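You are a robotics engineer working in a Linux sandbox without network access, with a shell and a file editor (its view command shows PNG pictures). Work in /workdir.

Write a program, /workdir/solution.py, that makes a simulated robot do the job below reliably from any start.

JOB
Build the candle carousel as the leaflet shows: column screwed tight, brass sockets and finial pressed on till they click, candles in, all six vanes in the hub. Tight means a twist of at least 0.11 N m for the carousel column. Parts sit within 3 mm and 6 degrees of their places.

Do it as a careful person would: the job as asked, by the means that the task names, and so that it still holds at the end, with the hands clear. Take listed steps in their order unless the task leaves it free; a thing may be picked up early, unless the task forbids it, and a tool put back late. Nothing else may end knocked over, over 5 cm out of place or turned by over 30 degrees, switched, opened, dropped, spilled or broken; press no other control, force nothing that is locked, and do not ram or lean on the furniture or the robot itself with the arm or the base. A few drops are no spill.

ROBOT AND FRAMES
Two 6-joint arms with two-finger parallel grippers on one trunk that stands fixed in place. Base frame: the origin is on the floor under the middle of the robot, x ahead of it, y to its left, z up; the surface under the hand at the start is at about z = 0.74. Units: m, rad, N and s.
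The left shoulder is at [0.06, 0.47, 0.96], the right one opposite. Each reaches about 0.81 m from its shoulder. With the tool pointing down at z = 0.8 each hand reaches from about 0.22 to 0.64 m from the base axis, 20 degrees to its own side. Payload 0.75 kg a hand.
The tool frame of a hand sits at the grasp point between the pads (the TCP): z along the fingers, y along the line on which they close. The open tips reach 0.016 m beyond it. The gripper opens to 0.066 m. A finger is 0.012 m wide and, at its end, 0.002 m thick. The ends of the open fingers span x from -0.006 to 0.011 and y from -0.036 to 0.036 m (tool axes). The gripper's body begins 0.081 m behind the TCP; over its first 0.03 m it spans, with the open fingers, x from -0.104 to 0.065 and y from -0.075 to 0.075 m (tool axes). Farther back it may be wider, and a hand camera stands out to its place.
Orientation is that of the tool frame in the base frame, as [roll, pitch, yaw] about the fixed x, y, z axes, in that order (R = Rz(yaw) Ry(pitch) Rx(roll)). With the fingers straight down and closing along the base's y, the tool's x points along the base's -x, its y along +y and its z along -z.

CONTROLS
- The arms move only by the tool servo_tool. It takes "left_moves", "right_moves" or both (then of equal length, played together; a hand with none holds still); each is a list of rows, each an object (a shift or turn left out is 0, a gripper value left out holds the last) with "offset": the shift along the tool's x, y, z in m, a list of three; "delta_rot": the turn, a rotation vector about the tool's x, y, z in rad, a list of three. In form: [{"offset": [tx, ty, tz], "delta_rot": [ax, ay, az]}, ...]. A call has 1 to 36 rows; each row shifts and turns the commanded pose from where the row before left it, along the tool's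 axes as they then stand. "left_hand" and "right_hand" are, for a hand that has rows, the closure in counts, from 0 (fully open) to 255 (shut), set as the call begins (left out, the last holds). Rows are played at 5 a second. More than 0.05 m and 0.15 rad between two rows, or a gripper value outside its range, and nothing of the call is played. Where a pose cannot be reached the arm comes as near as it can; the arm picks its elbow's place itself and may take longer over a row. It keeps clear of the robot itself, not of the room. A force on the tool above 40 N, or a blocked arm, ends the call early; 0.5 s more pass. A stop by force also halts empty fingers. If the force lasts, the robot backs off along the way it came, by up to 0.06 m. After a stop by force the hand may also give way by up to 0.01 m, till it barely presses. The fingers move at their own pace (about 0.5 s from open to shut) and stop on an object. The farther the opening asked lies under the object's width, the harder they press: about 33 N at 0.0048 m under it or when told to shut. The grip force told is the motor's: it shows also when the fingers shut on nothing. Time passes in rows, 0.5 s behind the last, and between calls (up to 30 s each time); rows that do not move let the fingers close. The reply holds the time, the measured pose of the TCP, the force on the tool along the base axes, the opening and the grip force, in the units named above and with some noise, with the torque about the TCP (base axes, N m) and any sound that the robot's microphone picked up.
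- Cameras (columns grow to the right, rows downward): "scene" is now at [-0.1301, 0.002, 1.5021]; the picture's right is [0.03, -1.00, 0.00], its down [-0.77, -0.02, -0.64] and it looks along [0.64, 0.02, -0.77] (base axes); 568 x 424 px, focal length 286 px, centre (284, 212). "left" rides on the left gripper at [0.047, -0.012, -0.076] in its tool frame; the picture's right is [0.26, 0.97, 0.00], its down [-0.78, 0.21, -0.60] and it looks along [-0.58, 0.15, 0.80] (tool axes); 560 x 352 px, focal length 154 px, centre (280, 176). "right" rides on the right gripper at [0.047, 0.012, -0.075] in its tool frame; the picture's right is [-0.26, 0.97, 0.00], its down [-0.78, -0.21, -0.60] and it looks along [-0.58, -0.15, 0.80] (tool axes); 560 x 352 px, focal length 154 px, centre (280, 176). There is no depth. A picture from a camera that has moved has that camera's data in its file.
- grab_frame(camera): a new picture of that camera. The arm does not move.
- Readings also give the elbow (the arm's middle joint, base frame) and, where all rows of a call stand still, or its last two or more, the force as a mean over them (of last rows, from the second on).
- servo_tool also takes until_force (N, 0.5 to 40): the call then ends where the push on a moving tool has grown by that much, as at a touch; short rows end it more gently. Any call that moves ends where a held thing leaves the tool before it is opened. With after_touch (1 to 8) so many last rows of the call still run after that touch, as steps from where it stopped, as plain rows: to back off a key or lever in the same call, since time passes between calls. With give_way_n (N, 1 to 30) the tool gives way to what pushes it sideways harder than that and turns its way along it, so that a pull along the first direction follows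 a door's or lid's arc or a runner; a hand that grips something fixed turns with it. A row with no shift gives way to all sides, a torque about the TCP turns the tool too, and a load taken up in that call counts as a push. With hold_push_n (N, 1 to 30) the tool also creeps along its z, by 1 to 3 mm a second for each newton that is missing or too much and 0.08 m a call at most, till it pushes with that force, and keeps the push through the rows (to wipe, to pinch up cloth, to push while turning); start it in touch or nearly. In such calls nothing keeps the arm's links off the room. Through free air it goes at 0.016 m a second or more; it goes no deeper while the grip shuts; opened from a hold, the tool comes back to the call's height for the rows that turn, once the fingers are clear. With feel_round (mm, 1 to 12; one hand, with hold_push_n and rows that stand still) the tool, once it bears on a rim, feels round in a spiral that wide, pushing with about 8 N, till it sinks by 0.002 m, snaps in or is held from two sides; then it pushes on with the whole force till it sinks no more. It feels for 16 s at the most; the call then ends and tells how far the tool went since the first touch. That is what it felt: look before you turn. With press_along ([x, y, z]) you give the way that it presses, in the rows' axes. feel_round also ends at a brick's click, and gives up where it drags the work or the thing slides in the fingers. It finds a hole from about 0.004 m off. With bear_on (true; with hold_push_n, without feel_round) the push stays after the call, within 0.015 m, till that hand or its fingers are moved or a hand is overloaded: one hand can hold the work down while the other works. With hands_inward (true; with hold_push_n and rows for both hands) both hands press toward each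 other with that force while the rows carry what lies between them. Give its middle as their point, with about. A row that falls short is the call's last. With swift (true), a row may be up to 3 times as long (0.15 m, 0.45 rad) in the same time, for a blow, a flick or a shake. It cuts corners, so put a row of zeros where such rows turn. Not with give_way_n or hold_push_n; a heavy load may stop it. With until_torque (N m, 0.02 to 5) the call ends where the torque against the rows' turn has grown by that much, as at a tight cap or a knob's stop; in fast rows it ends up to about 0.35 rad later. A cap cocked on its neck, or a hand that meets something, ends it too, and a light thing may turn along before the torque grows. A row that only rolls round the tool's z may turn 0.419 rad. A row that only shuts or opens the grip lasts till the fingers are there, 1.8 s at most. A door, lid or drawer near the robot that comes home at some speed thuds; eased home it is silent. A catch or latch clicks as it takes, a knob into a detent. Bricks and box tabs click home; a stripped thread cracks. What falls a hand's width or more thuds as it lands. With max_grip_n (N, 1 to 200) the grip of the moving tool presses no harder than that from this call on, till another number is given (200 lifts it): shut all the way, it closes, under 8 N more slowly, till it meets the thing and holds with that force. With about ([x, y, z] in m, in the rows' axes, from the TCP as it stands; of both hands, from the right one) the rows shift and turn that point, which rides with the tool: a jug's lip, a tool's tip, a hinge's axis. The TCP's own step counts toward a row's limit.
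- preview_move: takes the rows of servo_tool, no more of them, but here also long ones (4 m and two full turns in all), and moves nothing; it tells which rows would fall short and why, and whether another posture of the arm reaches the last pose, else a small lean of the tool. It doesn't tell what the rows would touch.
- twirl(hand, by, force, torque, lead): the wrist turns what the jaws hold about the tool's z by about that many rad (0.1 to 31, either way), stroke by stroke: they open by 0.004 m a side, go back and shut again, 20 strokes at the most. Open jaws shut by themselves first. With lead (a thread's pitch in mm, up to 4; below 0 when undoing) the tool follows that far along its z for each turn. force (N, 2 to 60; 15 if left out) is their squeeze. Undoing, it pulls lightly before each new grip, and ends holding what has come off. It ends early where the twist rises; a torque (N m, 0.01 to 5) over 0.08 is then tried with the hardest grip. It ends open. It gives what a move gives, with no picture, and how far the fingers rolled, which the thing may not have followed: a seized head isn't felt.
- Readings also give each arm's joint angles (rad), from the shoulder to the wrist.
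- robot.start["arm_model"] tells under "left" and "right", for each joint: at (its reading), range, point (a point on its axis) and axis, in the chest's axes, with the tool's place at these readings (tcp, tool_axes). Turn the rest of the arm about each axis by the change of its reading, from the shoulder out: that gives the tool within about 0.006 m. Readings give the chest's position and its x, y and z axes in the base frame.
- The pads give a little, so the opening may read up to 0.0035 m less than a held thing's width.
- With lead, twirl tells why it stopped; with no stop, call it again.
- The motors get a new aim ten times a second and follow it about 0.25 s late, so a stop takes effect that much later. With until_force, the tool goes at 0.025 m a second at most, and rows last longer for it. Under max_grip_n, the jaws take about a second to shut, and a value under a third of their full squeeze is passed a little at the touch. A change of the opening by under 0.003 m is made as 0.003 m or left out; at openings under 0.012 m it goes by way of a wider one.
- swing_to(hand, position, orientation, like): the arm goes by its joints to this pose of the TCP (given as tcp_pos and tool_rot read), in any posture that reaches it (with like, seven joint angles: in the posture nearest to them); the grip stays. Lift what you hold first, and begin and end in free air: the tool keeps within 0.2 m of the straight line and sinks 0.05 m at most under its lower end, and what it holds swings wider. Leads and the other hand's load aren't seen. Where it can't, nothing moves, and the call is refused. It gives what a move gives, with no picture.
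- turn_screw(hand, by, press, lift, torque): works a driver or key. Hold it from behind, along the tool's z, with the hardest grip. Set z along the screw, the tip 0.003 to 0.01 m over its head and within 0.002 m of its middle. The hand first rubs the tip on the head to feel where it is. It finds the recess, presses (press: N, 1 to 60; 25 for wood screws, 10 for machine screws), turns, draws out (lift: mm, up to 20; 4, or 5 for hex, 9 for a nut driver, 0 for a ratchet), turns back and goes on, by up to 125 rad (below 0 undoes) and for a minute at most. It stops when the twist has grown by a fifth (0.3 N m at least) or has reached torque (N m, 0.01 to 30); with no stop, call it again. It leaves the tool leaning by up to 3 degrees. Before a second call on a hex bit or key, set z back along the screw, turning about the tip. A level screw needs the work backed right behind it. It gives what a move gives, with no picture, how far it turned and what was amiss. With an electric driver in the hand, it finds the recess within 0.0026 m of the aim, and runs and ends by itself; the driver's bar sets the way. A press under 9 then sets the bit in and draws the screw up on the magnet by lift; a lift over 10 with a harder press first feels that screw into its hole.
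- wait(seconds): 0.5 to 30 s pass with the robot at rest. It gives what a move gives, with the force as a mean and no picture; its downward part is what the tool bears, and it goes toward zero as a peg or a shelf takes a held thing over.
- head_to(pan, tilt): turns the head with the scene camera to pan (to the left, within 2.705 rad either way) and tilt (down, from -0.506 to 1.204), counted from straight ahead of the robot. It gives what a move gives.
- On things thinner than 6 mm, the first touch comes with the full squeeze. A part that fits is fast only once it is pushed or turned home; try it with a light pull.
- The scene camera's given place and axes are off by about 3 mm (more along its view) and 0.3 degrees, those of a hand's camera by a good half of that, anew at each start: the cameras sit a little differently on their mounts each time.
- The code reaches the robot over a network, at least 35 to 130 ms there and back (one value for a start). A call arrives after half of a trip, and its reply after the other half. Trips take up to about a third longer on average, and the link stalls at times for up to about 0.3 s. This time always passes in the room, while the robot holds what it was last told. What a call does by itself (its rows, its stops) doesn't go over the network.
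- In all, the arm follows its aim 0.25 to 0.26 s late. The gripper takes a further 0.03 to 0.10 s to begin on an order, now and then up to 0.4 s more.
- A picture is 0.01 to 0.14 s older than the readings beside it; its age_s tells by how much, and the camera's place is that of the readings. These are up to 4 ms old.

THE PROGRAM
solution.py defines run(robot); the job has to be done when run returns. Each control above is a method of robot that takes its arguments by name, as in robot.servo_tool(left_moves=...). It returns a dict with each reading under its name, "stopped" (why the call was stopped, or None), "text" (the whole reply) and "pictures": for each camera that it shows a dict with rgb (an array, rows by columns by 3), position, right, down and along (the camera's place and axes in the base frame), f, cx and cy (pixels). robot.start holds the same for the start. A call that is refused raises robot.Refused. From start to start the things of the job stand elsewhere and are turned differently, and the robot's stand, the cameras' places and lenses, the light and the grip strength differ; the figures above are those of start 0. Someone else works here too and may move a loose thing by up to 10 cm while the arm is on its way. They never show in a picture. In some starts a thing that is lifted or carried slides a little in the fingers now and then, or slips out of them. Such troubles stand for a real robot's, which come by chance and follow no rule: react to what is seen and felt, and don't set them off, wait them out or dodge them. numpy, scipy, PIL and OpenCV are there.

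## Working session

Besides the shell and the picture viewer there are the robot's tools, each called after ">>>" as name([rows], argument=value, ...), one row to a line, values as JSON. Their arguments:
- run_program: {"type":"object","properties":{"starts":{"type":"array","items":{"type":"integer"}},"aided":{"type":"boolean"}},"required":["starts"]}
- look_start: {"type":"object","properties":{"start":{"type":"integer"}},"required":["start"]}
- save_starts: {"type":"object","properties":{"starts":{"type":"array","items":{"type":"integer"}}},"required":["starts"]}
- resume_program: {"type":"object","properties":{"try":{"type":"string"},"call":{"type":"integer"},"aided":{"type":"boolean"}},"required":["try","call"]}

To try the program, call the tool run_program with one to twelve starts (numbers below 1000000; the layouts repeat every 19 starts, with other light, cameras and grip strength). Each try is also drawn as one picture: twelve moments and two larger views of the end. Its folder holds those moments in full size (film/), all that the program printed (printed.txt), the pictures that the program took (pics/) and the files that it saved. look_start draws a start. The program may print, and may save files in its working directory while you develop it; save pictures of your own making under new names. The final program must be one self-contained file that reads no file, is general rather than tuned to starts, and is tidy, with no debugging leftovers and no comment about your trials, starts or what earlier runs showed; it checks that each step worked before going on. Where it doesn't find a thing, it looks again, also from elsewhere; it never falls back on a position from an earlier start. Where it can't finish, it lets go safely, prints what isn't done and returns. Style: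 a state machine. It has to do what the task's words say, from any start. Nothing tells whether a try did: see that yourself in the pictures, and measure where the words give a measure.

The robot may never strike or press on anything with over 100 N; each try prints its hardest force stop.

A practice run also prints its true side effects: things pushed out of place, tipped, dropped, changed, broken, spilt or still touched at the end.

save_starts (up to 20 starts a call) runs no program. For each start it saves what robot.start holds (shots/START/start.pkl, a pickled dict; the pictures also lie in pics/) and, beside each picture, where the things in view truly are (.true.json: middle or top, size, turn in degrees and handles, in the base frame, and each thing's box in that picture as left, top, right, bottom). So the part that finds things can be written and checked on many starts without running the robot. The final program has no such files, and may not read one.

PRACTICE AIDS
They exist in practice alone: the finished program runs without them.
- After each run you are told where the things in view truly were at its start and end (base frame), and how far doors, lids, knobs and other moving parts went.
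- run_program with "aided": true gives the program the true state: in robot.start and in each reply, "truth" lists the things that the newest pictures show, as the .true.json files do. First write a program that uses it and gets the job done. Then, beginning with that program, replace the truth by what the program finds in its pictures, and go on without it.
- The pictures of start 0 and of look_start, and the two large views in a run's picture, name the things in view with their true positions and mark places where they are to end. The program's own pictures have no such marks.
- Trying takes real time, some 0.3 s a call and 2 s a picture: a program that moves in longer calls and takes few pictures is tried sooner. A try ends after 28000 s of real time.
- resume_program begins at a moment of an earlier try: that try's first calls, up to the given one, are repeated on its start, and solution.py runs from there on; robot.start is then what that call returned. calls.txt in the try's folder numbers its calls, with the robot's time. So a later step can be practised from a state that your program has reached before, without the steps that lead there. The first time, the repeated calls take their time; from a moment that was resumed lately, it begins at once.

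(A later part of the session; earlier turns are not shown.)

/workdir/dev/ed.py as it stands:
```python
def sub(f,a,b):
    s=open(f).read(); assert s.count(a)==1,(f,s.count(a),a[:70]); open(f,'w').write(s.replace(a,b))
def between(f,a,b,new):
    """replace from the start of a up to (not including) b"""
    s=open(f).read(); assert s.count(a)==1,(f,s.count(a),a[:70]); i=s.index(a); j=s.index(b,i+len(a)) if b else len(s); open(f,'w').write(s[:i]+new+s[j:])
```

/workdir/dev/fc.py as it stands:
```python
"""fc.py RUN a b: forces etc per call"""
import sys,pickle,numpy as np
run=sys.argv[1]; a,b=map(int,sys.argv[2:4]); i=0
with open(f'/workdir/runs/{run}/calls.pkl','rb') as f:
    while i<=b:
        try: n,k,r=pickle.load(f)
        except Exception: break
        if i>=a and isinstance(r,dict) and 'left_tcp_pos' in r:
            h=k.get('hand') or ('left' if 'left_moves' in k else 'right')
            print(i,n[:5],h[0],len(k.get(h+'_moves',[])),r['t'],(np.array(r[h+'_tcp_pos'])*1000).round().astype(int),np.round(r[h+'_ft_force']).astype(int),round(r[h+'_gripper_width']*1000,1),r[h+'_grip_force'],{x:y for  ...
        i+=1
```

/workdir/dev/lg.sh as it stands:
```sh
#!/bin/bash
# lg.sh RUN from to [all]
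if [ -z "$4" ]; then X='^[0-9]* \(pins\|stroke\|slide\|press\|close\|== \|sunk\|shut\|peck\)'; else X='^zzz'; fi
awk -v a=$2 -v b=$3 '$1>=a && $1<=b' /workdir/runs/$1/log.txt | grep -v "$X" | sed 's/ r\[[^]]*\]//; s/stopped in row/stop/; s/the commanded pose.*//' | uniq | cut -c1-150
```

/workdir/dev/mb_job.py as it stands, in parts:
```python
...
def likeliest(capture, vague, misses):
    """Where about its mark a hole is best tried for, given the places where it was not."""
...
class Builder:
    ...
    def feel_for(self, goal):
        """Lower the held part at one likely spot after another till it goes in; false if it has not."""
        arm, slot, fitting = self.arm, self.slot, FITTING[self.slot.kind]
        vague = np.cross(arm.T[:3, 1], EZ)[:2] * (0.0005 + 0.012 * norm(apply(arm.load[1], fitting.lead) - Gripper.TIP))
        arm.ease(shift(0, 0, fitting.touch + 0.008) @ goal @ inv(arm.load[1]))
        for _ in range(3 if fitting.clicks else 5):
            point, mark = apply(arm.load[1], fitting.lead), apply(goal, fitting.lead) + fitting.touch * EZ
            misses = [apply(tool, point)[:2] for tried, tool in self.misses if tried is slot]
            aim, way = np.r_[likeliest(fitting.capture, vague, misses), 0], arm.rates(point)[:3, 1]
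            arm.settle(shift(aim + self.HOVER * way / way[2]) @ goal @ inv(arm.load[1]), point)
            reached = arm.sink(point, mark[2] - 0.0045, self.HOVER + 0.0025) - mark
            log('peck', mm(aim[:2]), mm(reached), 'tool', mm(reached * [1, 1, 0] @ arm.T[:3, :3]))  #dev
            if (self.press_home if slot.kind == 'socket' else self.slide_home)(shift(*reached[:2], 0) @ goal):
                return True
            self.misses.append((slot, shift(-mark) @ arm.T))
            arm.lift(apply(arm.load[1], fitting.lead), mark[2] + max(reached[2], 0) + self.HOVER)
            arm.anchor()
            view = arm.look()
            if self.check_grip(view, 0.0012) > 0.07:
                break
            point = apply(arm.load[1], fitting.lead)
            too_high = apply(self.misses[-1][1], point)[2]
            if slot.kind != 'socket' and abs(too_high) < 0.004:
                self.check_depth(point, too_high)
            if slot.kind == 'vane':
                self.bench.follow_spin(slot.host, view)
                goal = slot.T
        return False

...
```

View /workdir/runs/044_start22/film.png

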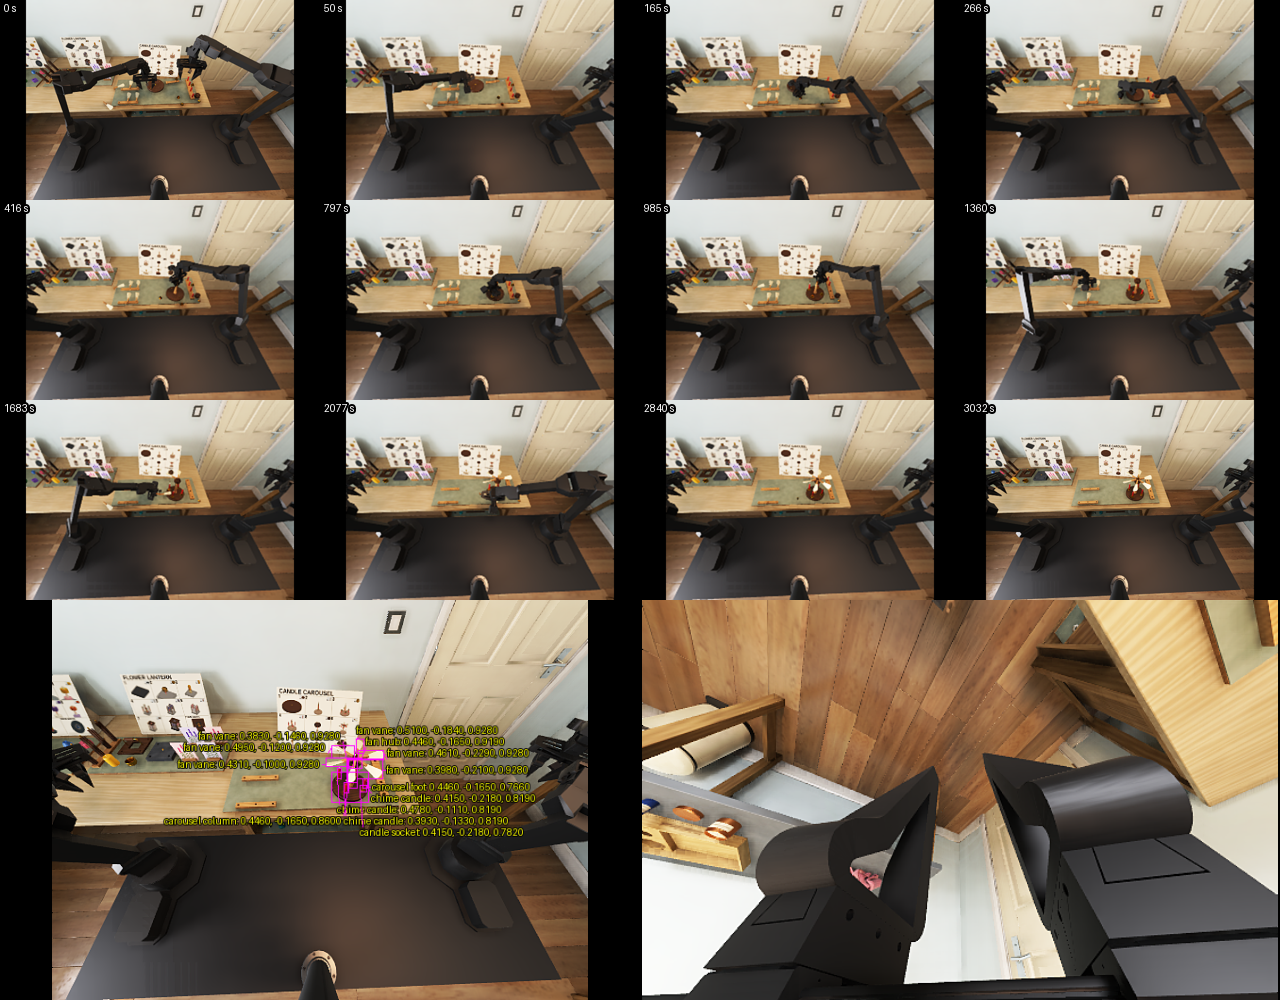

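```bash
cd /workdir/dev; ./lg.sh 044_start22 120 182 all | cut -c1-130; python3 fc.py 044_start22 146 160
```

```text
124 refit column [(1.19), (1.15)] d[0.2 0.3 -0.9]
124 plan column 1.6 w22.0 R48@[83 -104]t91(0.7) R45(0.6)
124 == grasp column 411s
129 close 0.55 0.51 d[-0. -0.2 0.2]
132 shut [0.2 0.6 -1. ] width 20.8 22.0
132 == lift column 424s
133 lift [-0.4 -0.4 26.5] [9.54 3.5 -3.97]
134 held 0.39 50 d[-0.  0.1 -0.1] w 20.8 TRUE d[-10.3 -2.8  0.9] tilt 91/90
134 == mount column 428s
140 held 0.51 51 d[-0.6 0.1 -0.6] w 20.8 TRUE d[-11.1 -2.9  2.5] tilt 1/1
140 built foot 0.61 134 d[1. -0.2 0.7] TRUE d[-10.6 -1.5  0.6] tilt 0/0 yaw -142/-52
140 audit column False 0.1 156 d[-0.5 0.  0.1] TRUE d[3.4 52.5 28.3] tilt 1/0
155 TROUBLE the hand has met something 
155 == recover column 481s
159 == mount column 490s
165 held 0.58 49 d[0.  0.3 -1.3] w 20.8 TRUE d[-9.9 -2.2 1.3] tilt 2/1
165 built foot 0.57 111 d[-0.4 0.2 0.4] TRUE d[-10.1 -1.7  0.8] tilt 0/0 yaw -142/-52
165 audit column False 0.09 150 d[-0.1 -1.5 -0.3] TRUE d[-6.1 51.3 31.5] tilt 2/0
175 peck [0. 0.] [0.3 1. -7.1] tool [-0.5 -0.7 -0.6]
175 sunk 4.4 [-1.18 -2.55 -1.29]
175 == release column 524s
178 == check column 529s
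182 check column 0.58 127 d[1.  0.9 -0.8] TRUE d[-9.1 -1.7 6.5] tilt 0/0
182 == choose column 533s
182 == inspect column 533s
146 servo r 3 258.1 [ 446 -154  838] [-5 -4 10] 20.8 29.4  
147 servo r 3 259.2 [ 446 -154  838] [-9 -8 15] 20.8 29.4  
148 swing r 0 260.0 [ 446 -154  838] [-8 -9 14] 20.8 28.8  
149 servo r 3 261.2 [ 446 -153  838] [-7 -7 12] 20.8 28.5  
150 servo r 3 262.4 [ 446 -153  838] [-4 -2 17] 20.8 28.8  
151 servo r 3 263.6 [ 446 -153  838] [-7 -8 17] 20.8 28.9  
152 servo r 3 264.7 [ 446 -153  838] [-5 -5 15] 20.8 29.1  
153 servo r 3 265.9 [ 446 -154  838] [-5 -6 16] 20.8 28.8  
154 swing r 0 266.7 [ 446 -154  838] [-5 -6 17] 20.8 28.9  
155 servo r 3 267.9 [ 447 -154  838] [-4 -2 21] 20.8 28.7  
156 swing r 0 268.7 [ 447 -153  838] [-2 -1  4] 20.8 28.9  
157 servo r 5 270.3 [ 447 -153  838] [-2 -2  1] 20.8 29.0 {'right_hand': 255} 
158 servo r 2 271.3 [ 446 -153  853] [ 0  0 -4] 20.8 29.0  
159 servo r 2 272.3 [ 446 -153  853] [ 0  1 -3] 20.8 29.1 {'max_grip_n': 200} 
160 servo r 6 274.3 [ 379 -147  854] [ 4  7 -4] 20.8 29.5  
```

```bash
cd /workdir/dev; ./lg.sh 044_start22 1005 1090 all | grep -v audit | cut -c1-130; echo; ./lg.sh 044_start22 1310 1400 all | grep -v audit | cut -c1-130
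```

```text
1006 refit vane [(1.33)] d[0.2 1.1 -1.6]
1006 plan vane 1.0 w9.8 R29@[-113  17]t31(0.1) R7(0.1)
1006 == grasp vane 2372s
1011 close 0.66 0.6 d[0. -0. 0.]
1014 shut [-0.1 -0.1 -0.6] width 9.0 9.8
1014 == lift vane 2381s
1018 lift [-1.3 -1. 39.9] [-0.11 -0.26 -3.2 ]
1019 held 0.72 45 d[-0.2 0.2 1.7] w 9.0 TRUE d[-10.6 -3.3  3.1] tilt 31/31 yaw 85/86
1019 == mount vane 2388s
1025 held 0.66 45 d[0. 0.1 0.1] w 9.0 TRUE d[-9.7 -3.1 2.6] tilt 4/3 yaw 105/105
1025 built hub 0.64 301 d[-0.3 -0.2 0.2] TRUE d[-10.3 -2.4  0.9] tilt 2/0 yaw 106/-135
1044 peck [0. 0.] [-0.4 0.8 -8.2] tool [-0.8 0.2 0.1]
1046 sunk 4.8 [-5.56 -4.17 4.19]
1046 == release vane 2452s
1048   [1048 servo_tool t=1579.7] heard: thud
1049 == check vane 2459s
1053 built hub 0.57 122 d[-0.1 -0.3 0.2] TRUE d[-10.1 -3.1  0.9] tilt 2/0 yaw 106/-134
1053 check vane 0.09 189 d[0.3 0.2 3.5] TRUE d[54.8 -18.6 -1. ] tilt 4/3 yaw 46/106
1065 mat 0.52 592 d[-0.2 -0.5 -0. ]
1065 built foot 0.59 1183 d[0.5 -0.4 0.2] TRUE d[-10.6 -2.6  1.2] tilt 0/0 yaw 105/-75
1065 built hub 0.65 501 d[-0.  0.6 0.7] TRUE d[-10.5 -3.3  0.4] tilt 2/0 yaw 106/-134
1065 align vane 0.63 373 0.6
1065 == choose vane 2484s
1065 == seek vane 2484s
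1087 mat 0.51 821 d[-0.2 -0.5 -0. ]
1087 found [('vane', (1.53))] of 1
1087 == choose vane 2516s
1087 plan vane NONE
1087 plan vane 6.1 w9.8 L4@[20 245]t4(0.3) L30@[-42 23]t30(1.1) R30@[-42 23]t30(1.0) R3(0.9)
1087 == approach vane 2517s

1312 close 0.65 0.57 d[-0.  0.1 -0. ]
1315 shut [-0.6 -0.7 -1. ] width 9.0 9.8
1315 == lift vane 2894s
1322 lift [-1.4 -1. 39. ] [-0.12 -0.62 -3.43]
1323 held 0.67 43 d[-0.2 0.2 1.4] w 9.0 TRUE d[-10.1 -4.3  3. ] tilt 32/32 yaw 80/80
1323 == mount vane 2904s
1329 held 0.74 43 d[0.1 0.1 -0.2] w 9.0 TRUE d[-8. -2.9 1.2] tilt 4/3 yaw 165/165
1329 built hub 0.68 162 d[-0.2 -0.3 0.6] TRUE d[-10.3 -1.9  0.5] tilt 2/0 yaw 106/-134
1348 peck [0. 0.] [-1.9 2. -8.5] tool [-2.2 -1.5 0.7]
1350 sunk 4.6 [-6.99 -4.4  4.42]
1350 == release vane 2982s
1353 == check vane 2991s
1357 built hub 0.63 103 d[1. -0.1 0.5] TRUE d[-9.4 -1.8 0.6] tilt 2/0 yaw 102/-139
1357 check vane 0.08 182 d[0.1 1. 0.8] TRUE d[39.1 41.7 0.7] tilt 3/3 yaw 102/161
1369 mat 0.47 758 d[-0.3 -0.4 -0. ]
1369 built foot 0.49 962 d[0. 0.1 0.5] TRUE d[-9.4 -1.9 1.2] tilt 0/0 yaw 105/-75
1369 built hub 0.63 305 d[0.1 0.5 0.5] TRUE d[-9.5 -2.4 0.6] tilt 2/0 yaw 102/-138
1369 align vane 0.64 469 0.6
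1369 == choose vane 3018s
1369 == seek vane 3018s
1392 mat 0.46 920 d[0.3 -0.1 0. ]
1392 found [('vane', (1.16))] of 1
1392 == choose vane 3058s
1392 plan vane NONE
1392 plan vane ROUGH left 1.7 @[-56.7 -88.7] open 28.2 lean 32.6 y [0.01 0.97 0.25]
1392 == approach vane 3062s
1399 refit vane [(1.32)] d[0.8 -0.2 1.1]
1399 plan vane ROUGH left 0.0 @[-55.3 -89. ] open 25.1 lean 42.8 y [0.03 0.99 0.14]
1399 == grasp vane 3077s
```

```bash
cd /workdir/dev; cat pk.py; python3 fc.py 044_start22 139 147;python3 fc.py 044_start22 165 176; python3 fc.py 044_start22 1025 1049;  ls ../runs/044_start22/n | awk -F_ '$1>1015 && $1<1070'
```

```text
"""pk.py RUN a b: lead point vs slot per call (state from the checkpoint after)"""
from hooks import *
import glob
run=sys.argv[1]; a,b=map(int,sys.argv[2:4]); i=0
ck=sorted(glob.glob(f'/workdir/runs/{run}/s/*mount.pkl')); 
c=[c for c in ck if int(os.path.basename(c)[:4])<=a][-1] if len(sys.argv)<5 else [c for c in ck if int(os.path.basename(c)[:4])>=b][0]
B,_=restore(c,None); arm=B.arm; F=FITTING[B.slot.kind]; q0=None; aim=None; h=arm.hand
with open(f'/workdir/runs/{run}/calls.pkl','rb') as f:
    while i<=b:
        n,k,r=pickle.load(f)
        if isinstance(r,dict) and 'left_tcp_pos' in r:
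            if i==0: aim=read_pose(r,h)
            elif n=='swing_to' and k['hand']==h: aim=pose(k['position'],Rotation.from_euler('xyz',k['orientation']).as_rotvec())
            elif h+'_moves' in k:
                for row in k[h+'_moves']: aim=aim@pose(row['offset'],row.get('delta_rot',[0,0,0]))
                if r['stopped']: aim=read_pose(r,h)
            if i>=a:
                arm.note(r); q=arm.q; qa=arm.chain.inverse_near(aim,arm.readings); qa=qa+arm.chain.offsets(qa)
                print(i,mm(apply(arm.T@arm.load[1],F.lead)-apply(B.slot.T,F.lead)),'dq',mm(q-q0).round().astype(int) if q0 is not None else q.round(2),'lag',mm(qa-q).round().astype(int),np.round(arm.force).astype(int)); q0=q
        i+=1
print(mm(arm.play))
139 servo r 5 249.7 [ 455 -101  853] [-4 -7  1] 20.8 28.9  
141 servo r 6 252.5 [ 444 -155  856] [ 6  9 -3] 20.8 29.7  
142 swing r 0 253.3 [ 443 -156  855] [ 6  9 -3] 20.8 28.6  
143 servo r 3 254.5 [ 444 -155  849] [1 1 1] 20.8 29.2  
144 servo r 3 255.7 [ 446 -155  838] [-2  1 10] 20.8 29.0  
145 servo r 3 256.9 [ 446 -155  838] [-4 -4 10] 20.8 28.9  
146 servo r 3 258.1 [ 446 -154  838] [-5 -4 10] 20.8 29.4  
147 servo r 3 259.2 [ 446 -154  838] [-9 -8 15] 20.8 29.4  
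166 servo r 5 281.2 [ 443 -155  855] [ 6  8 -2] 20.8 28.9  
167 swing r 0 282.0 [ 443 -155  854] [ 5  7 -3] 20.8 28.7  
168 servo r 3 283.1 [ 444 -155  848] [1 1 1] 20.8 28.7  
169 servo r 3 284.5 [ 444 -156  831] [-5 -5  6] 20.8 29.0  
170 servo r 3 285.6 [ 444 -156  831] [-2  2  4] 20.8 29.4  
171 servo r 3 286.8 [ 444 -156  831] [-5 -3  4] 20.8 29.3  
172 servo r 3 288.0 [ 444 -156  831] [-1  0  3] 20.8 29.4  
173 swing r 0 288.8 [ 444 -156  831] [-1  0  2] 20.8 28.9  
174 servo r 3 290.0 [ 444 -156  831] [-1  0  2] 20.8 28.9  
175 servo r 3 291.1 [ 444 -155  831] [-1 -3 -2] 20.8 29.0  
176 servo r 2 292.1 [ 444 -155  831] [-2 -4 -2] 20.8 29.1  
1026 servo r 4 1554.5 [ 437 -128  990] [-7 -7 -3] 9.0 29.4  
1027 swing r 0 1555.3 [ 438 -128  990] [-9 -5 -4] 9.0 29.7  
1028 servo r 4 1556.7 [ 439 -128  967] [2 1 3] 9.0 29.0  
1029 servo r 3 1557.9 [ 438 -127  954] [1 1 8] 9.0 29.0  
1030 servo r 3 1559.0 [ 438 -127  954] [-1  0  8] 9.0 27.8  
1031 servo r 3 1560.2 [ 438 -126  953] [-6 -3  6] 8.7 28.7  
1032 servo r 3 1561.4 [ 438 -126  952] [-4 -2  6] 8.7 29.3  
1033 swing r 0 1562.2 [ 438 -126  952] [-6 -2  5] 8.7 29.1  
1034 servo r 3 1563.4 [ 438 -126  951] [-2 -1  6] 8.7 29.2  
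1035 servo r 3 1564.5 [ 438 -126  949] [-6 -2  5] 9.0 28.5  
1036 servo r 3 1565.7 [ 437 -126  949] [0 2 3] 9.0 28.1  
1037 servo r 3 1566.9 [ 437 -126  949] [-2  0  0] 9.0 28.9  
1038 servo r 3 1568.1 [ 437 -126  949] [-2  0  0] 9.0 28.8  
1039 swing r 0 1568.9 [ 437 -126  949] [-2  0  0] 9.0 28.7  
1040 servo r 3 1570.0 [ 437 -126  949] [-2  0  0] 9.0 29.1  
1041 servo r 3 1571.2 [ 437 -126  949] [2 2 2] 9.0 29.3  
1042 servo r 3 1572.4 [ 437 -126  949] [-1  0  0] 9.0 29.0  
1043 servo r 3 1573.6 [ 437 -126  949] [-2  0  1] 9.0 29.0  
1044 servo r 3 1574.8 [ 437 -127  949] [-1  0  1] 9.0 28.6  
1045 servo r 3 1576.0 [ 438 -126  950] [0 2 4] 9.0 28.8  
1046 servo r 3 1577.2 [ 438 -126  949] [-6 -5  4] 9.0 28.9  
1047 servo r 2 1578.2 [ 438 -127  950] [-3 -2 -2] 9.0 29.8  
1048 servo r 4 1579.7 [ 438 -127  950] [-2  0 -1] 23.9 0.0 {'max_grip_n': 200, 'right_hand': 164} 
1049 servo r 4 1581.1 [ 438 -131  986] [ 0  1 -4] 23.9 0.2  
1019_held.jpg
1025_built.jpg
1025_held.jpg
1053_built.jpg
1053_check.jpg
1065_audit.jpg
1065_built.jpg
```

```bash
cd /workdir/dev; python3 pk.py 044_start22 1026 1047; python3 pk.py 044_start22 141 155;  python3 pk.py 044_start22 1330 1350
```

```text
1026 [-0.9 -1.  45.5] dq [ 0.7   0.56  0.99  0.1   1.55 -1.14] lag [ -4  -6 -14   2   0   2] [-7 -7 -3]
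1027 [ 0.2 -0.9 45.9] dq [-2  2 -4  1  0 -2] lag [ -2  -7 -10   1   0   3] [-9 -5 -4]
1028 [ 0.9 -0.4 22.9] dq [ -1  -2  81   2 -85  -5] lag [-1 -4 -3 -1  1  0] [1 2 2]
1029 [ 0.6  0.4 10.4] dq [  2   5  33   0 -38  -2] lag [ 2  5  0  0 -1 -2] [1 1 7]
1030 [ 0.6  0.7 10.1] dq [ 0  1  0  0 -2  6] lag [ 0  9 -7  0  2  3] [-1 -1  7]
1031 [-0.1  1.   8.5] dq [ 1  6 -4  0  6 -5] lag [-1  5 -3 -1  0 -2] [-6 -3  5]
1032 [-0.3  1.1  8. ] dq [ 0  0  2  0 -2 -2] lag [-4  9 -8  0  5  2] [-4 -2  6]
1033 [-0.2  1.1  7.7] dq [ 0  2 -2  1  2  0] lag [-4  7 -6 -1  3  2] [-6 -2  5]
1034 [0.1 1.4 7.3] dq [ 0  0  1 -1 -3  2] lag [-6 10 -7  1  2  6] [-3 -1  7]
1035 [-0.6  1.4  5.1] dq [ 0  5 -1  3  3 -1] lag [-5  7 -6 -3  4  0] [-6 -2  5]
1036 [-0.9  0.7  4.9] dq [-1  2 -2  2  5  1] lag [ -5 -27  -4  -2   0  -1] [0 1 4]
1037 [-1.1  0.9  5.3] dq [ 0  0 -2  0  2 -3] lag [ -7 -25  -6   0  -2  -3] [-2  0  0]
1038 [-1.   0.9  5.3] dq [0 0 0 0 0 0] lag [ -8 -25  -7   0   1  -5] [-2  0  0]
1039 [-1.   0.8  5.2] dq [0 0 0 0 0 0] lag [ -7 -24  -8   0   1  -4] [-2  0  0]
1040 [-1.   0.8  5.3] dq [ 1  0  0 -2  0  2] lag [ -9 -24  -8   2   1  -7] [-1  0  0]
1041 [-1.   0.8  5.3] dq [0 0 0 0 0 0] lag [ -8 -24  -8   0   1  -7] [1 2 1]
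1042 [-0.8  0.7  5.3] dq [ 0  0  0  0  0 -2] lag [ -9 -24  -8   0   1  -5] [-2  1  0]
1043 [-0.8  0.7  5.3] dq [0 0 0 0 0 0] lag [-10 -24  -8   0   1   0] [-2  0  0]
1044 [-0.7  0.6  5.3] dq [0 0 0 0 0 0] lag [-10 -24  -8   0   1   1] [-2  0  0]
1045 [-0.2  1.   5.4] dq [ 0  0  0  1 -3  0] lag [ 0  0 -8 -1  4  1] [0 1 3]
1046 [-0.4  1.2  5.3] dq [ 0  2 -2  1  3  0] lag [ 0  3 -5  0 -2  0] [-6 -4  4]
1047 [-0.4  0.1  5.8] dq [ 0  0 -2 -3  5  0] lag [  0 -25  -6   3  -5   0] [-3 -2 -2]
[[ -2.3 -50.8 -13.5  -2.3  -3.   -2. ]
 [  2.3  -6.5  -1.5   2.3   3.    2. ]]
141 [ 0.7  0.5 28.4] dq [ 0.95  0.88  1.09 -0.7   1.58 -0.98] lag [ -1 -56  11 -11  -8   7] [ 6  9 -3]
142 [ 0.5  0.  28.2] dq [ 0 -2  4  0 -2  2] lag [ -1 -54   7 -11  -6   6] [ 6  9 -3]
143 [ 2.   0.8 21.9] dq [  0   7   8  -4 -20  20] lag [-1 -5  2 -7 -2 -1] [2 2 1]
144 [ 3.2  1.1 11.1] dq [  0  22  -3  -5 -16   8] lag [ 0  5 -5 -1 -8  6] [-3  0  8]
145 [ 3.5  1.2 11.2] dq [ 1  1 -1 -3  1  0] lag [  2   8  -6   3 -10   7] [-5 -5 10]
146 [ 3.5  1.2 11.1] dq [ 0  1 -1  0  1  0] lag [  3  11  -7   1 -10  10] [-4 -4 11]
147 [ 3.9  1.6 11.2] dq [ 2  1  0 -5  0  1] lag [ 2 14 -8  5 -8 10] [-7 -8 14]
148 [ 4.1  1.6 11.2] dq [ 0  2 -3  0  2 -1] lag [  2  12  -5   5 -11  11] [-8 -9 14]
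149 [ 4.1  1.6 11.4] dq [ 4  5 -5 -8  8  2] lag [ 0 13 -3  8 -8 14] [-6 -6 13]
150 [ 4.1  1.5 11.3] dq [0 0 0 0 0 2] lag [ -6  16  -8  16 -12  10] [-3 -2 17]
151 [ 4.6  1.6 11.2] dq [-1  1 -2  1  0 -8] lag [ -6  18  -5  17 -13   8] [-7 -8 17]
152 [ 4.7  1.4 11.2] dq [  0   9 -14   0  14   4] lag [ -5  14   6  16 -13  15] [-6 -5 16]
153 [ 4.8  1.  11.4] dq [ 1  2 -2 -2  4 10] lag [-1 22 -5 17 -4  7] [-5 -5 16]
154 [ 4.8  1.  11.3] dq [0 0 0 0 0 0] lag [-1 21 -5 17 -4  6] [-5 -6 17]
155 [ 5.1  0.8 11.1] dq [ -1   1  -1   0  -2 -16] lag [ -7  23  -6  27 -15   4] [-5 -3 21]
[[ -2.3 -50.4 -13.5  -2.3  -3.   -2. ]
 [  2.3  -6.4  -1.5   2.3   3.    2. ]]
1330 [ 0.4 -1.4 46.5] dq [ 0.62  0.6   0.93  0.23  1.8  -2.25] lag [  5  -2 -15   2   4   2] [-8 -6 -3]
1331 [ 0.5 -1.1 46.4] dq [ 0  1 -2  0  1  0] lag [  4  -3 -13   2   4   2] [-8 -7 -3]
1332 [ 1.6 -0.8 22.8] dq [  0   4  71  -5 -74 -16] lag [ 4 -8  7 -1 -6 -5] [1 1 3]
1333 [-1.   1.5  9. ] dq [  6   4  40   0 -40  -5] lag [-2  4  2  0 -3 -8] [ 1  1 10]
1334 [-1.   1.6  9. ] dq [ 0  0 -1  0  1 -1] lag [-6  7 -6  0 -1 -6] [-7 -4  7]
1335 [-1.1  1.7  9. ] dq [0 0 0 0 0 0] lag [-7 11 -7  0  0 -6] [-7 -4  7]
1336 [-1.1  1.7  9. ] dq [0 0 0 0 0 0] lag [-8 14 -7  0  0 -8] [-4 -2  8]
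1337 [-1.1  1.9  9. ] dq [-1  1 -1  2  1 -4] lag [-7 13 -6 -2 -1 -3] [-6 -3  8]
1338 [-2.   2.2  7. ] dq [-2  3  2  7  0 -3] lag [ -7  13 -10  -7   1  -5] [-9 -5  8]
1339 [-2.1  2.2  6.6] dq [ 0  3 -4  0  4 -2] lag [-8 11 -4 -9 -4 -7] [-10  -4   9]
1340 [-2.1  2.1  6.5] dq [-1  1 -1  1  2 -4] lag [-11  13  -6  -1  -2  -6] [-7 -2  9]
1341 [-2.2  2.2  6.1] dq [ 3  2 -2 -5  2  9] lag [ -3  12  -5 -12  -7   1] [-8 -4  9]
1342 [-2.5  2.   4.6] dq [-4  4 -1  8  3 -9] lag [-9 10 -6 -8 -3 -3] [-9 -4  8]
1343 [-2.5  2.   4.4] dq [ 0  0  0  0 -1  0] lag [-9 10 -6 -8 -3 -3] [-9 -4  7]
1344 [-2.8  1.9  4.2] dq [ 4 -3  5 -8 -5  6] lag [ -4 -21 -14 -12  -2   3] [-2  2  6]
1345 [-2.6  1.9  4.2] dq [ 0  0 -1 -1  0  1] lag [-10 -25  -7 -14  -7   2] [-1  3  6]
1346 [-2.4  2.2  4.3] dq [-2  0  0  5 -2  2] lag [-12 -25  -8  -4  -6  -2] [-1  2  5]
1347 [-2.3  1.8  4.3] dq [ 0  0 -1 -2  2 -5] lag [-12 -25  -7 -14  -1  -7] [-4  2  4]
1348 [-2.2  1.7  4.1] dq [  6  -1   0 -13  -2   5] lag [ -6 -24  -8 -10  -7   2] [-3  1  6]
1349 [-2.3  2.   4.3] dq [ 0 -1  2  1 -2  0] lag [ 0  1 -8 -1  2  0] [-2 -1  6]
1350 [-2.7  2.   4.2] dq [ 0  1 -2  1  3  1] lag [ 0  3 -5 -1 -4 -2] [-7 -4  4]
[[ -2.3 -48.9 -13.5  -2.3  -3.   -2. ]
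 [  2.3  -6.1  -1.5   2.3   3.    2. ]]
```

```bash
cd /workdir/dev; python3 - <<'EOF'
from ed import *
sub('mb_job.py',"np.r_[likeliest(fitting.capture, vague, misses), 0]","np.r_[likeliest(fitting.capture, vague, misses), fitting.touch]")
EOF
./lg.sh 044_start22 1755 1790 all | grep -v audit | cut -c1-140;  ./lg.sh 044_start22 1835 1905 all | grep -v audit | cut -c1-140
```

```text
1758 built hub 0.64 58 d[0.4 -0.9 0. ] TRUE d[-10.8 -2.9  1.1] tilt 0/0 yaw 103/-139
1758 check vane 0.76 177 d[-0.9 -0.3 1.5] TRUE d[-9.2 -4.3 1.1] tilt 2/3 yaw -137/-139
1758 == choose vane 3689s
1758 plan finial 7.5 w15.2 R45@[-141 -377]t90(2.4) R45@[-111  -3]t0(1.0) R0@[-111  -3]t0(0.7) R0(0.4)
1758 == approach finial 3691s
1764 refit finial [(1.43), (1.44)] d[1.5 -1.7 0.8]
1764 plan finial 6.6 w15.2 R45@[-140 -379]t90(1.2) R45@[-104 -15]t0(1.0) R0@[-104 -15]t0(1.0) R0(0.4)
1764 == grasp finial 3708s
1769 close 0.61 0.62 d[0.1 0.1 0. ]
1772 shut [0.4 0.7 1. ] width 14.9 15.2
1772 == lift finial 3717s
1773 lift [3.8 -0.4 42.1] [3.84 -0.74 -5.17]
1774 held 0.5 46 d[0.3 0.1 0.2] w 14.9 
1774 == set_down finial 3720s
1774 TROUBLE there is no clear way 
1774 == recover finial 3739s
1778 == set_down finial 3763s
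1778 route slope 0.1
1781 held 0.6 47 d[-0.2 0.1 0.1] w 14.9 
1786 down [-0.8 -1.5 -0.3]
1789 == choose finial 3807s
1789 == inspect finial 3807s
1835 held 0.54 36 d[-0.3 0.1 0. ] w 14.9 
1835 built column 0.62 56 d[0.1 0.3 0.1] TRUE d[-9.4 -2.  1.9] tilt 0/0
1845 peck [0. 0.] [-0.3 0. -5.7] tool [0.3 0.2 0. ]
1847 sunk 4.6 [-2.11 -1.83 3.89]
1847 == release finial 3955s
1850 == check finial 3962s
1854 check finial 0.56 111 d[-0.4 0.2 4. ] 
1854 == reseat finial 3965s
1862 reseat 9.3 0.9987947525282014 
1863 press 5 [-0.4 0. -0.8] [6.15 4.07 1.5 ] 9.3 0.4 
1864 press 10 [-0.7 -0.1 -2.8] [6.5 4.58 5.7 ] 9.0 0.5 
1865   [1865 servo_tool t=2927.5] stop 4 (right hand): the held thing left the tool; 
1865 TROUBLE stop 4 (right hand): the held thing left the tool; 
1865 == recover finial 3986s
1866   [1866 swing_to t=2928.8] stopped (right hand): the held thing left the tool; 
1868 == choose finial 3992s
1868 == inspect finial 3992s
1880 mat 0.44 567 d[-0.1 -0.3 0. ]
1880 built foot 0.5 1043 d[0.4 -0.1 -0.1] TRUE d[-10.8 -1.8  1.2] tilt 0/0 yaw 105/-75
1880 built hub 0.56 226 d[-0.6 0.3 -0. ] TRUE d[-10.2 -3.1  1.1] tilt 0/0 yaw 103/-138
1880 align vane 0.69 472 0.9
1880 == choose finial 4019s
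1880 == review finial 4019s
1880 == check finial 4020s
1884 check finial 0.6 111 d[0.1 -0.5 5.2] 
1884 == reseat finial 4032s
1890 reseat 8.1 0.95167550368036 
1891 press 5 [0.2 -0.4 -1.1] [4.49 3.56 1.09] 8.1 0.2 
1892 press 10 [-0.7 -1.1 -2.3] [4.06 3.42 2. ] 8.1 0.3 
1893 press 15 [-0.6 -0.8 -3.1] [3.79 3.04 7.25] 9.0 0.3 
1894 press 20 [-1. -1.1 -3. ] [0.47 0.08 7.15] 9.0 0.4 
1895 press 24 [-1.4 -1. -4.3] [-1.49 -1.8  9.32] 9.9 0.5 
1896   [1896 servo_tool t=2985.5] heard: snap
1896 press 28 [-1.3 -1.5 -6.5] [-1.23 -2.08 13.03] 10.9 0.9 snap
1899 == check finial 4065s
1903 check finial 0.58 99 d[-0.3 -1.5 6.2] snap 
1903 == choose finial 4068s
1903 == inspect finial 4068s
```

```bash
cd /workdir/dev; ./lg.sh 044_start48 1180 1250 all | grep -v "audit\|== \(choose\|lift\|recover\)\|built\|align\| mat " | cut -c1-140;  ./lg.sh 044_start48 1320 1360 all | grep -v "audit\|== \(choose\|lift\|recover\)\|built\|align\| mat " | cut -c1-140;  ./lg.sh 044_start48 1445 1480 all | grep -v "audit\|== \(choose\|lift\|recover\)\|built\|align\| mat " | cut -c1-140
```

```text
1181 refit vane [(1.23), (1.22)] d[0.7 -0.1 0.9]
1181 plan vane 5.5 w9.8 L4@[-134 320]t4(-0.8) L30@[-87 -17]t30(1.1) R30@[-87 -17]t30(1.0) R3(0.2)
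1181 == grasp vane 2504s
1186 close 0.57 0.52 d[0.1 0. -0.1]
1188 shut [0.5 -0.4 -0.6] width 9.0 9.8
1192 lift [1.2 1. 46.4] [-1.11 0.57 -4.12]
1193 held 0.37 55 d[0.2 -0.1 0.4] w 9.0 TRUE d[-1.6 0.7 -1. ] tilt 2/2 yaw 3/2
1193 == set_down vane 2523s
1196 held 0.58 55 d[-0.3 -0.  0.4] w 9.0 TRUE d[-1.6 1.1 -0. ] tilt 30/30 yaw 110/111
1202 down [-1.3 -1.1 -0.1]
1205 plan vane 1.9 w9.8 R30@[-88 -18]t30(1.0) R3(0.2)
1205 == approach vane 2548s
1214 refit vane [(1.5)] d[-1.7 0.5 -1. ]
1214 plan vane 1.1 w9.8 R32@[-90 -17]t33(0.2) R7(0.2)
1214 == grasp vane 2563s
1214 TROUBLE there is no clear way 
1217 == inspect vane 2570s
1229 plan vane 2.1 w9.8 R32@[-90 -17]t33(1.2) R7(0.2)
1229 == approach vane 2597s
1229 TROUBLE there is no clear way 
1232 == inspect vane 2612s
1244 plan vane 2.1 w9.8 R32@[-90 -17]t33(1.2) R7(0.2)
1244 == approach vane 2636s
1250 refit vane [(1.47)] d[-0.5 -0.6 0.5]
1250 plan vane 1.1 w9.8 R33@[-90 -18]t33(0.2) R3(0.2)
1250 == grasp vane 2652s
1321 lift [-0.7 -0.4 42.8] [-0.68 0.45 -3.13]
1322 held 0.64 66 d[-0.7 -0.1 1.5] w 9.0 TRUE d[-0.9 -0.1 1.2] tilt 30/30 yaw 152/153
1322 == set_down vane 2777s
1324 held 0.39 67 d[0.3 0. -0.3] w 9.0 TRUE d[-3.1 1.7 0.8] tilt 48/49 yaw 64/63
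1329 down [-1.3 1.3 -0. ]
1332 plan vane 3.6 w9.8 R48@[-98 -28]t49(2.3) R17(0.3)
1332 == approach vane 2795s
1339 route slope 0.03
1341 refit vane [(1.5)] d[0.1 1.9 -1.3]
1341 plan vane ROUGH left 0.3 @[-76.  18.3] open 23.7 lean 46.2 y [-0.16 -0.97 0.18]
1341 == approach vane 2819s
1341 TROUBLE there is no clear way 
1344 == inspect vane 2826s
1357 plan vane NONE
1357 plan vane ROUGH left 1.7 @[-76.  18.3] open 32.6 lean 15.2 y [-0.06 0.92 0.4 ]
1357 == approach vane 2860s
1447 lift [0.3 -0.4 45. ] [8.23 -5.35 -2.99]
1448 held 0.39 62 d[-0.4 -0.1 0.5] w 9.0 TRUE d[-2.5 0.1 -0.7] tilt 32/32 yaw -28/-28
1448 == set_down vane 3037s
1450 held 0.54 62 d[-0.4 -0.1 0.4] w 9.0 TRUE d[-2.  1.9 -0.1] tilt 30/30 yaw 166/166
1457 down [-1.1 0.1 -0. ]
1460 plan vane 3.0 w9.8 R48@[-40 47]t30(1.6) R33(0.9)
1460 == approach vane 3066s
1462 TROUBLE there is no clear way 
1465 == inspect vane 3082s
1477 plan vane 3.0 w9.8 R48@[-40 47]t30(1.6) R33(0.9)
1477 == approach vane 3111s
```

```bash
cd /workdir/dev; cat t_route.py | head -50; cat plot.py | head -30; grep -h -B1 -A12 "== reseat finial" ../runs/044*/log.txt | grep "snap$" | cut -c1-100; grep -h "check finial" ../runs/044*/log.txt | grep -v ==| cut -c1-100
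```

```text
from ds import *
import importlib
ts=[];res=collections.Counter()
for run in ('036_start20','036_start25','036_start28','036_start33'):
    cks=sorted(glob.glob(f'/workdir/runs/{run}/s/*.pkl'))
    for c in cks[3::2]:
        B,st=restore(c,None); be=B.bench
        try:
            if st=='mount':
                sp=be.space(); g=B.aim(sp); arm=B.arm
                if g is None: continue
                q=arm.chain.inverse(shift(0,0,HANDLING[B.slot.kind].rise)@g@inv(arm.load[1]))
            elif st=='choose' and B.sited:
                if B.choose()!=B.approach: continue
                arm=B.arm; sp=be.space(); q=arm.chain.inverse(B.part.T@B.leg.grip@shift(0,0,-.04))
            else: continue
        except Trouble: continue
        t0=time.time()
        for slope in (.25,.1,.03):
            r=route(arm,sp,q,B.rng,slope)
            if r is not None: break
        ts.append(time.time()-t0); res[slope if r is not None else None,0 if r is None else len(r)]+=1
        if ts[-1]>2 or slope<.25: print(c[-35:],slope,None if r is None else len(r),round(ts[-1],1))
print(res,np.mean(ts),np.max(ts))
import cv2,numpy as np
def plot(series,path,W=1500,H=190):
    """series: list of (title,[arrays])"""
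    out=[]
    for title,ys in series:
        im=np.full((H,W,3),255,np.uint8); al=np.concatenate([np.asarray(y,float) for y in ys]); lo,hi=np.nanmin(al),np.nanmax(al); pad=(hi-lo)*.06+1e-9; lo-=pad; hi+=pad
        st=10**np.floor(np.log10((hi-lo)/2)); st*=5 if (hi-lo)/st>14 else (2 if (hi-lo)/st>8 else 1)
        for g in np.arange(np.ceil(lo/st)*st,hi,st):
            v=int(H-(g-lo)/(hi-lo)*H); cv2.line(im,(0,v),(W,v),(225,225,225)); cv2.putText(im,f'{g:.4g}',(0,v),0,.4,(0,0,0))
        for y,col in zip(ys,[(200,0,0),(0,0,220),(0,150,0),(150,0,150),(0,150,200),(80,80,80)]):
            p=np.c_[40+np.arange(len(y))/max(1,len(y)-1)*(W-50),H-(np.asarray(y,float)-lo)/(hi-lo)*H]; p=p[np.isfinite(p).all(1)].astype(np.int32)
            cv2.polylines(im,[p],False,col,1,cv2.LINE_AA)
            for q in p: cv2.circle(im,tuple(int(a) for a in q),2,col,-1)
        cv2.putText(im,title,(60,14),0,.5,(0,0,0)); cv2.line(im,(0,H-1),(W,H-1),(0,0,0)); out.append(im)
    cv2.imwrite(path,np.vstack(out))
def scatter(title,x,y,c=None,xr=None,yr=None,W=420,H=330):
    im=np.full((H,W,3),255,np.uint8); x=np.asarray(x,float); y=np.asarray(y,float)
    xr=xr or np.percentile(x,[.5,99.5]); yr=yr or np.percentile(y,[.5,99.5])
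    U=lambda a:(a-xr[0])/(xr[1]-xr[0])*W; V=lambda a:H-(a-yr[0])/(yr[1]-yr[0])*H
    for r,ax in((xr,0),(yr,1)):
        st=10**np.floor(np.log10((r[1]-r[0])/2)); st*=5 if (r[1]-r[0])/st>14 else (2 if (r[1]-r[0])/st>8 else 1)
        for g in np.arange(np.ceil(r[0]/st)*st,r[1],st):
            col=(150,)*3 if abs(g)<1e-9 else (228,)*3
            if ax: v=int(V(g)); cv2.line(im,(0,v),(W,v),col); cv2.putText(im,f'{g:.3g}',(0,v),0,.35,(0,0,0))
            else: u=int(U(g)); cv2.line(im,(u,0),(u,H),col); cv2.putText(im,f'{g:.3g}',(u,H-3),0,.35,(0,0,0))
    cols=[(200,0,0),(0,0,220),(0,150,0),(150,0,150),(0,150,200),(80,80,80),(200,200,0)]
    for k in range(len(x)):
        if np.isfinite(x[k]+y[k]): cv2.circle(im,(int(np.clip(U(x[k]),-9,W+9)),int(np.clip(V(y[k]),-9,H+9))),1,cols[0 if c is None else int(c[k])%7],-1)
    cv2.putText(im,title,(40,14),0,.5,(0,0,0)); cv2.rectangle(im,(0,0),(W-1,H-1),(0,0,0)); return im
def grid(ims,n,path='/workdir/v/a.png'):
1896   [1896 servo_tool t=2985.5] heard: snap
1896 press 28 [-1.3 -1.5 -6.5] [-1.23 -2.08 13.03] 10.9 0.9 snap
2312   [2312 servo_tool t=3371.6] heard: snap
2312 press 10 [-0.5 -0.4 -4.6] [5.84 -7.24 14.35] 9.5 0.1 snap
2313 press 15 [-0.5 -0.2 -5.1] [5.87 -7.  17.9 ] 10.1 0.2 snap
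2314 press 20 [-0.6 -0.1 -5.2] [1.35 -2.67 15.49] 10.1 0.2 snap
2315 press 24 [-0.7 -0.4 -6.4] [5.7 -7.51 24.05] 11.2 0.2 snap
1345   [1345 servo_tool t=2027.0] heard: snap
1345 press 15 [-0.3 -0.7 -4. ] [1.85 1.72 16.24] 10.1 1.5 snap
1346 press 20 [-0.3 -0.4 -4.7] [0.02 0.02 19.84] 10.8 1.4 snap
1347 press 24 [-0.2 -0.4 -5.6] [-0.06 -0.57 22.52] 11.5 1.4 snap
1397   [1397 servo_tool t=2145.4] heard: snap
1397 press 20 [0. -0.2 -2.6] [3.92 3.47 20.22] 9.8 0.8 snap
1398 press 24 [-0.2 -0.6 -3.6] [3.34 3.  25.5 ] 11.0 0.9 snap
1547   [1547 servo_tool t=2285.2] heard: snap
1547 press 15 [0.7 0.1 -5.8] [5.  4.57 16.09] 10.6 0.9 snap
1548 press 20 [0.3 0.2 -6.9] [6.26 4.97 26.78] 11.5 0.6 snap
1748   [1748 servo_tool t=2741.8] heard: snap
1748 press 20 [-0.6 -1.2 -3.1] [2.76 1.07 13.23] 9.9 1.1 snap
1749 press 24 [0. -1.2 -4.2] [3.16 2.11 19.51] 10.6 1.0 snap
1750 press 28 [0.2 -1.2 -4.3] [4.05 2.39 28.32] 10.2 0.8 snap
1854 check finial 0.56 111 d[-0.4 0.2 4. ] r[-0.  2.7 -0. ] 
1884 check finial 0.6 111 d[0.1 -0.5 5.2] r[-2.6 -2.3 0. ] 
1903 check finial 0.58 99 d[-0.3 -1.5 6.2] r[0.3 1.9 -0. ] snap 
2305 check finial 0.6 116 d[0.4 0.5 3.6] r[3. 1.1 0. ] 
2322 check finial 0.56 115 d[0.8 0.5 1.6] r[2.8 -2.4 -0. ] snap 
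1337 check finial 0.52 117 d[0.1 0.2 3.4] r[-0.2 -4.7 0. ] 
1354 check finial 0.61 107 d[0.2 0.1 0.3] r[3. 1. -0.] snap 
1388 check finial 0.52 114 d[-0.1 -0.5 1.8] r[0.4 2.4 -0. ] 
1405 check finial 0.68 109 d[-0.5 -0.2 2.2] r[1.1 4.3 -0. ] snap 
1539 check finial 0.6 102 d[-0.9 -0.7 3.9] r[-3.1 1.4 0. ] 
1555 check finial 0.63 106 d[-0.6 -1.  3.1] r[-3.7 -1.1 0. ] snap 
1738 check finial 0.61 106 d[-0.4 0.4 2.5] r[4.7 0.8 0. ] 
1757 check finial 0.6 112 d[-0.2 -0.4 0.9] r[-1.2 -0.9 0. ] snap 
```

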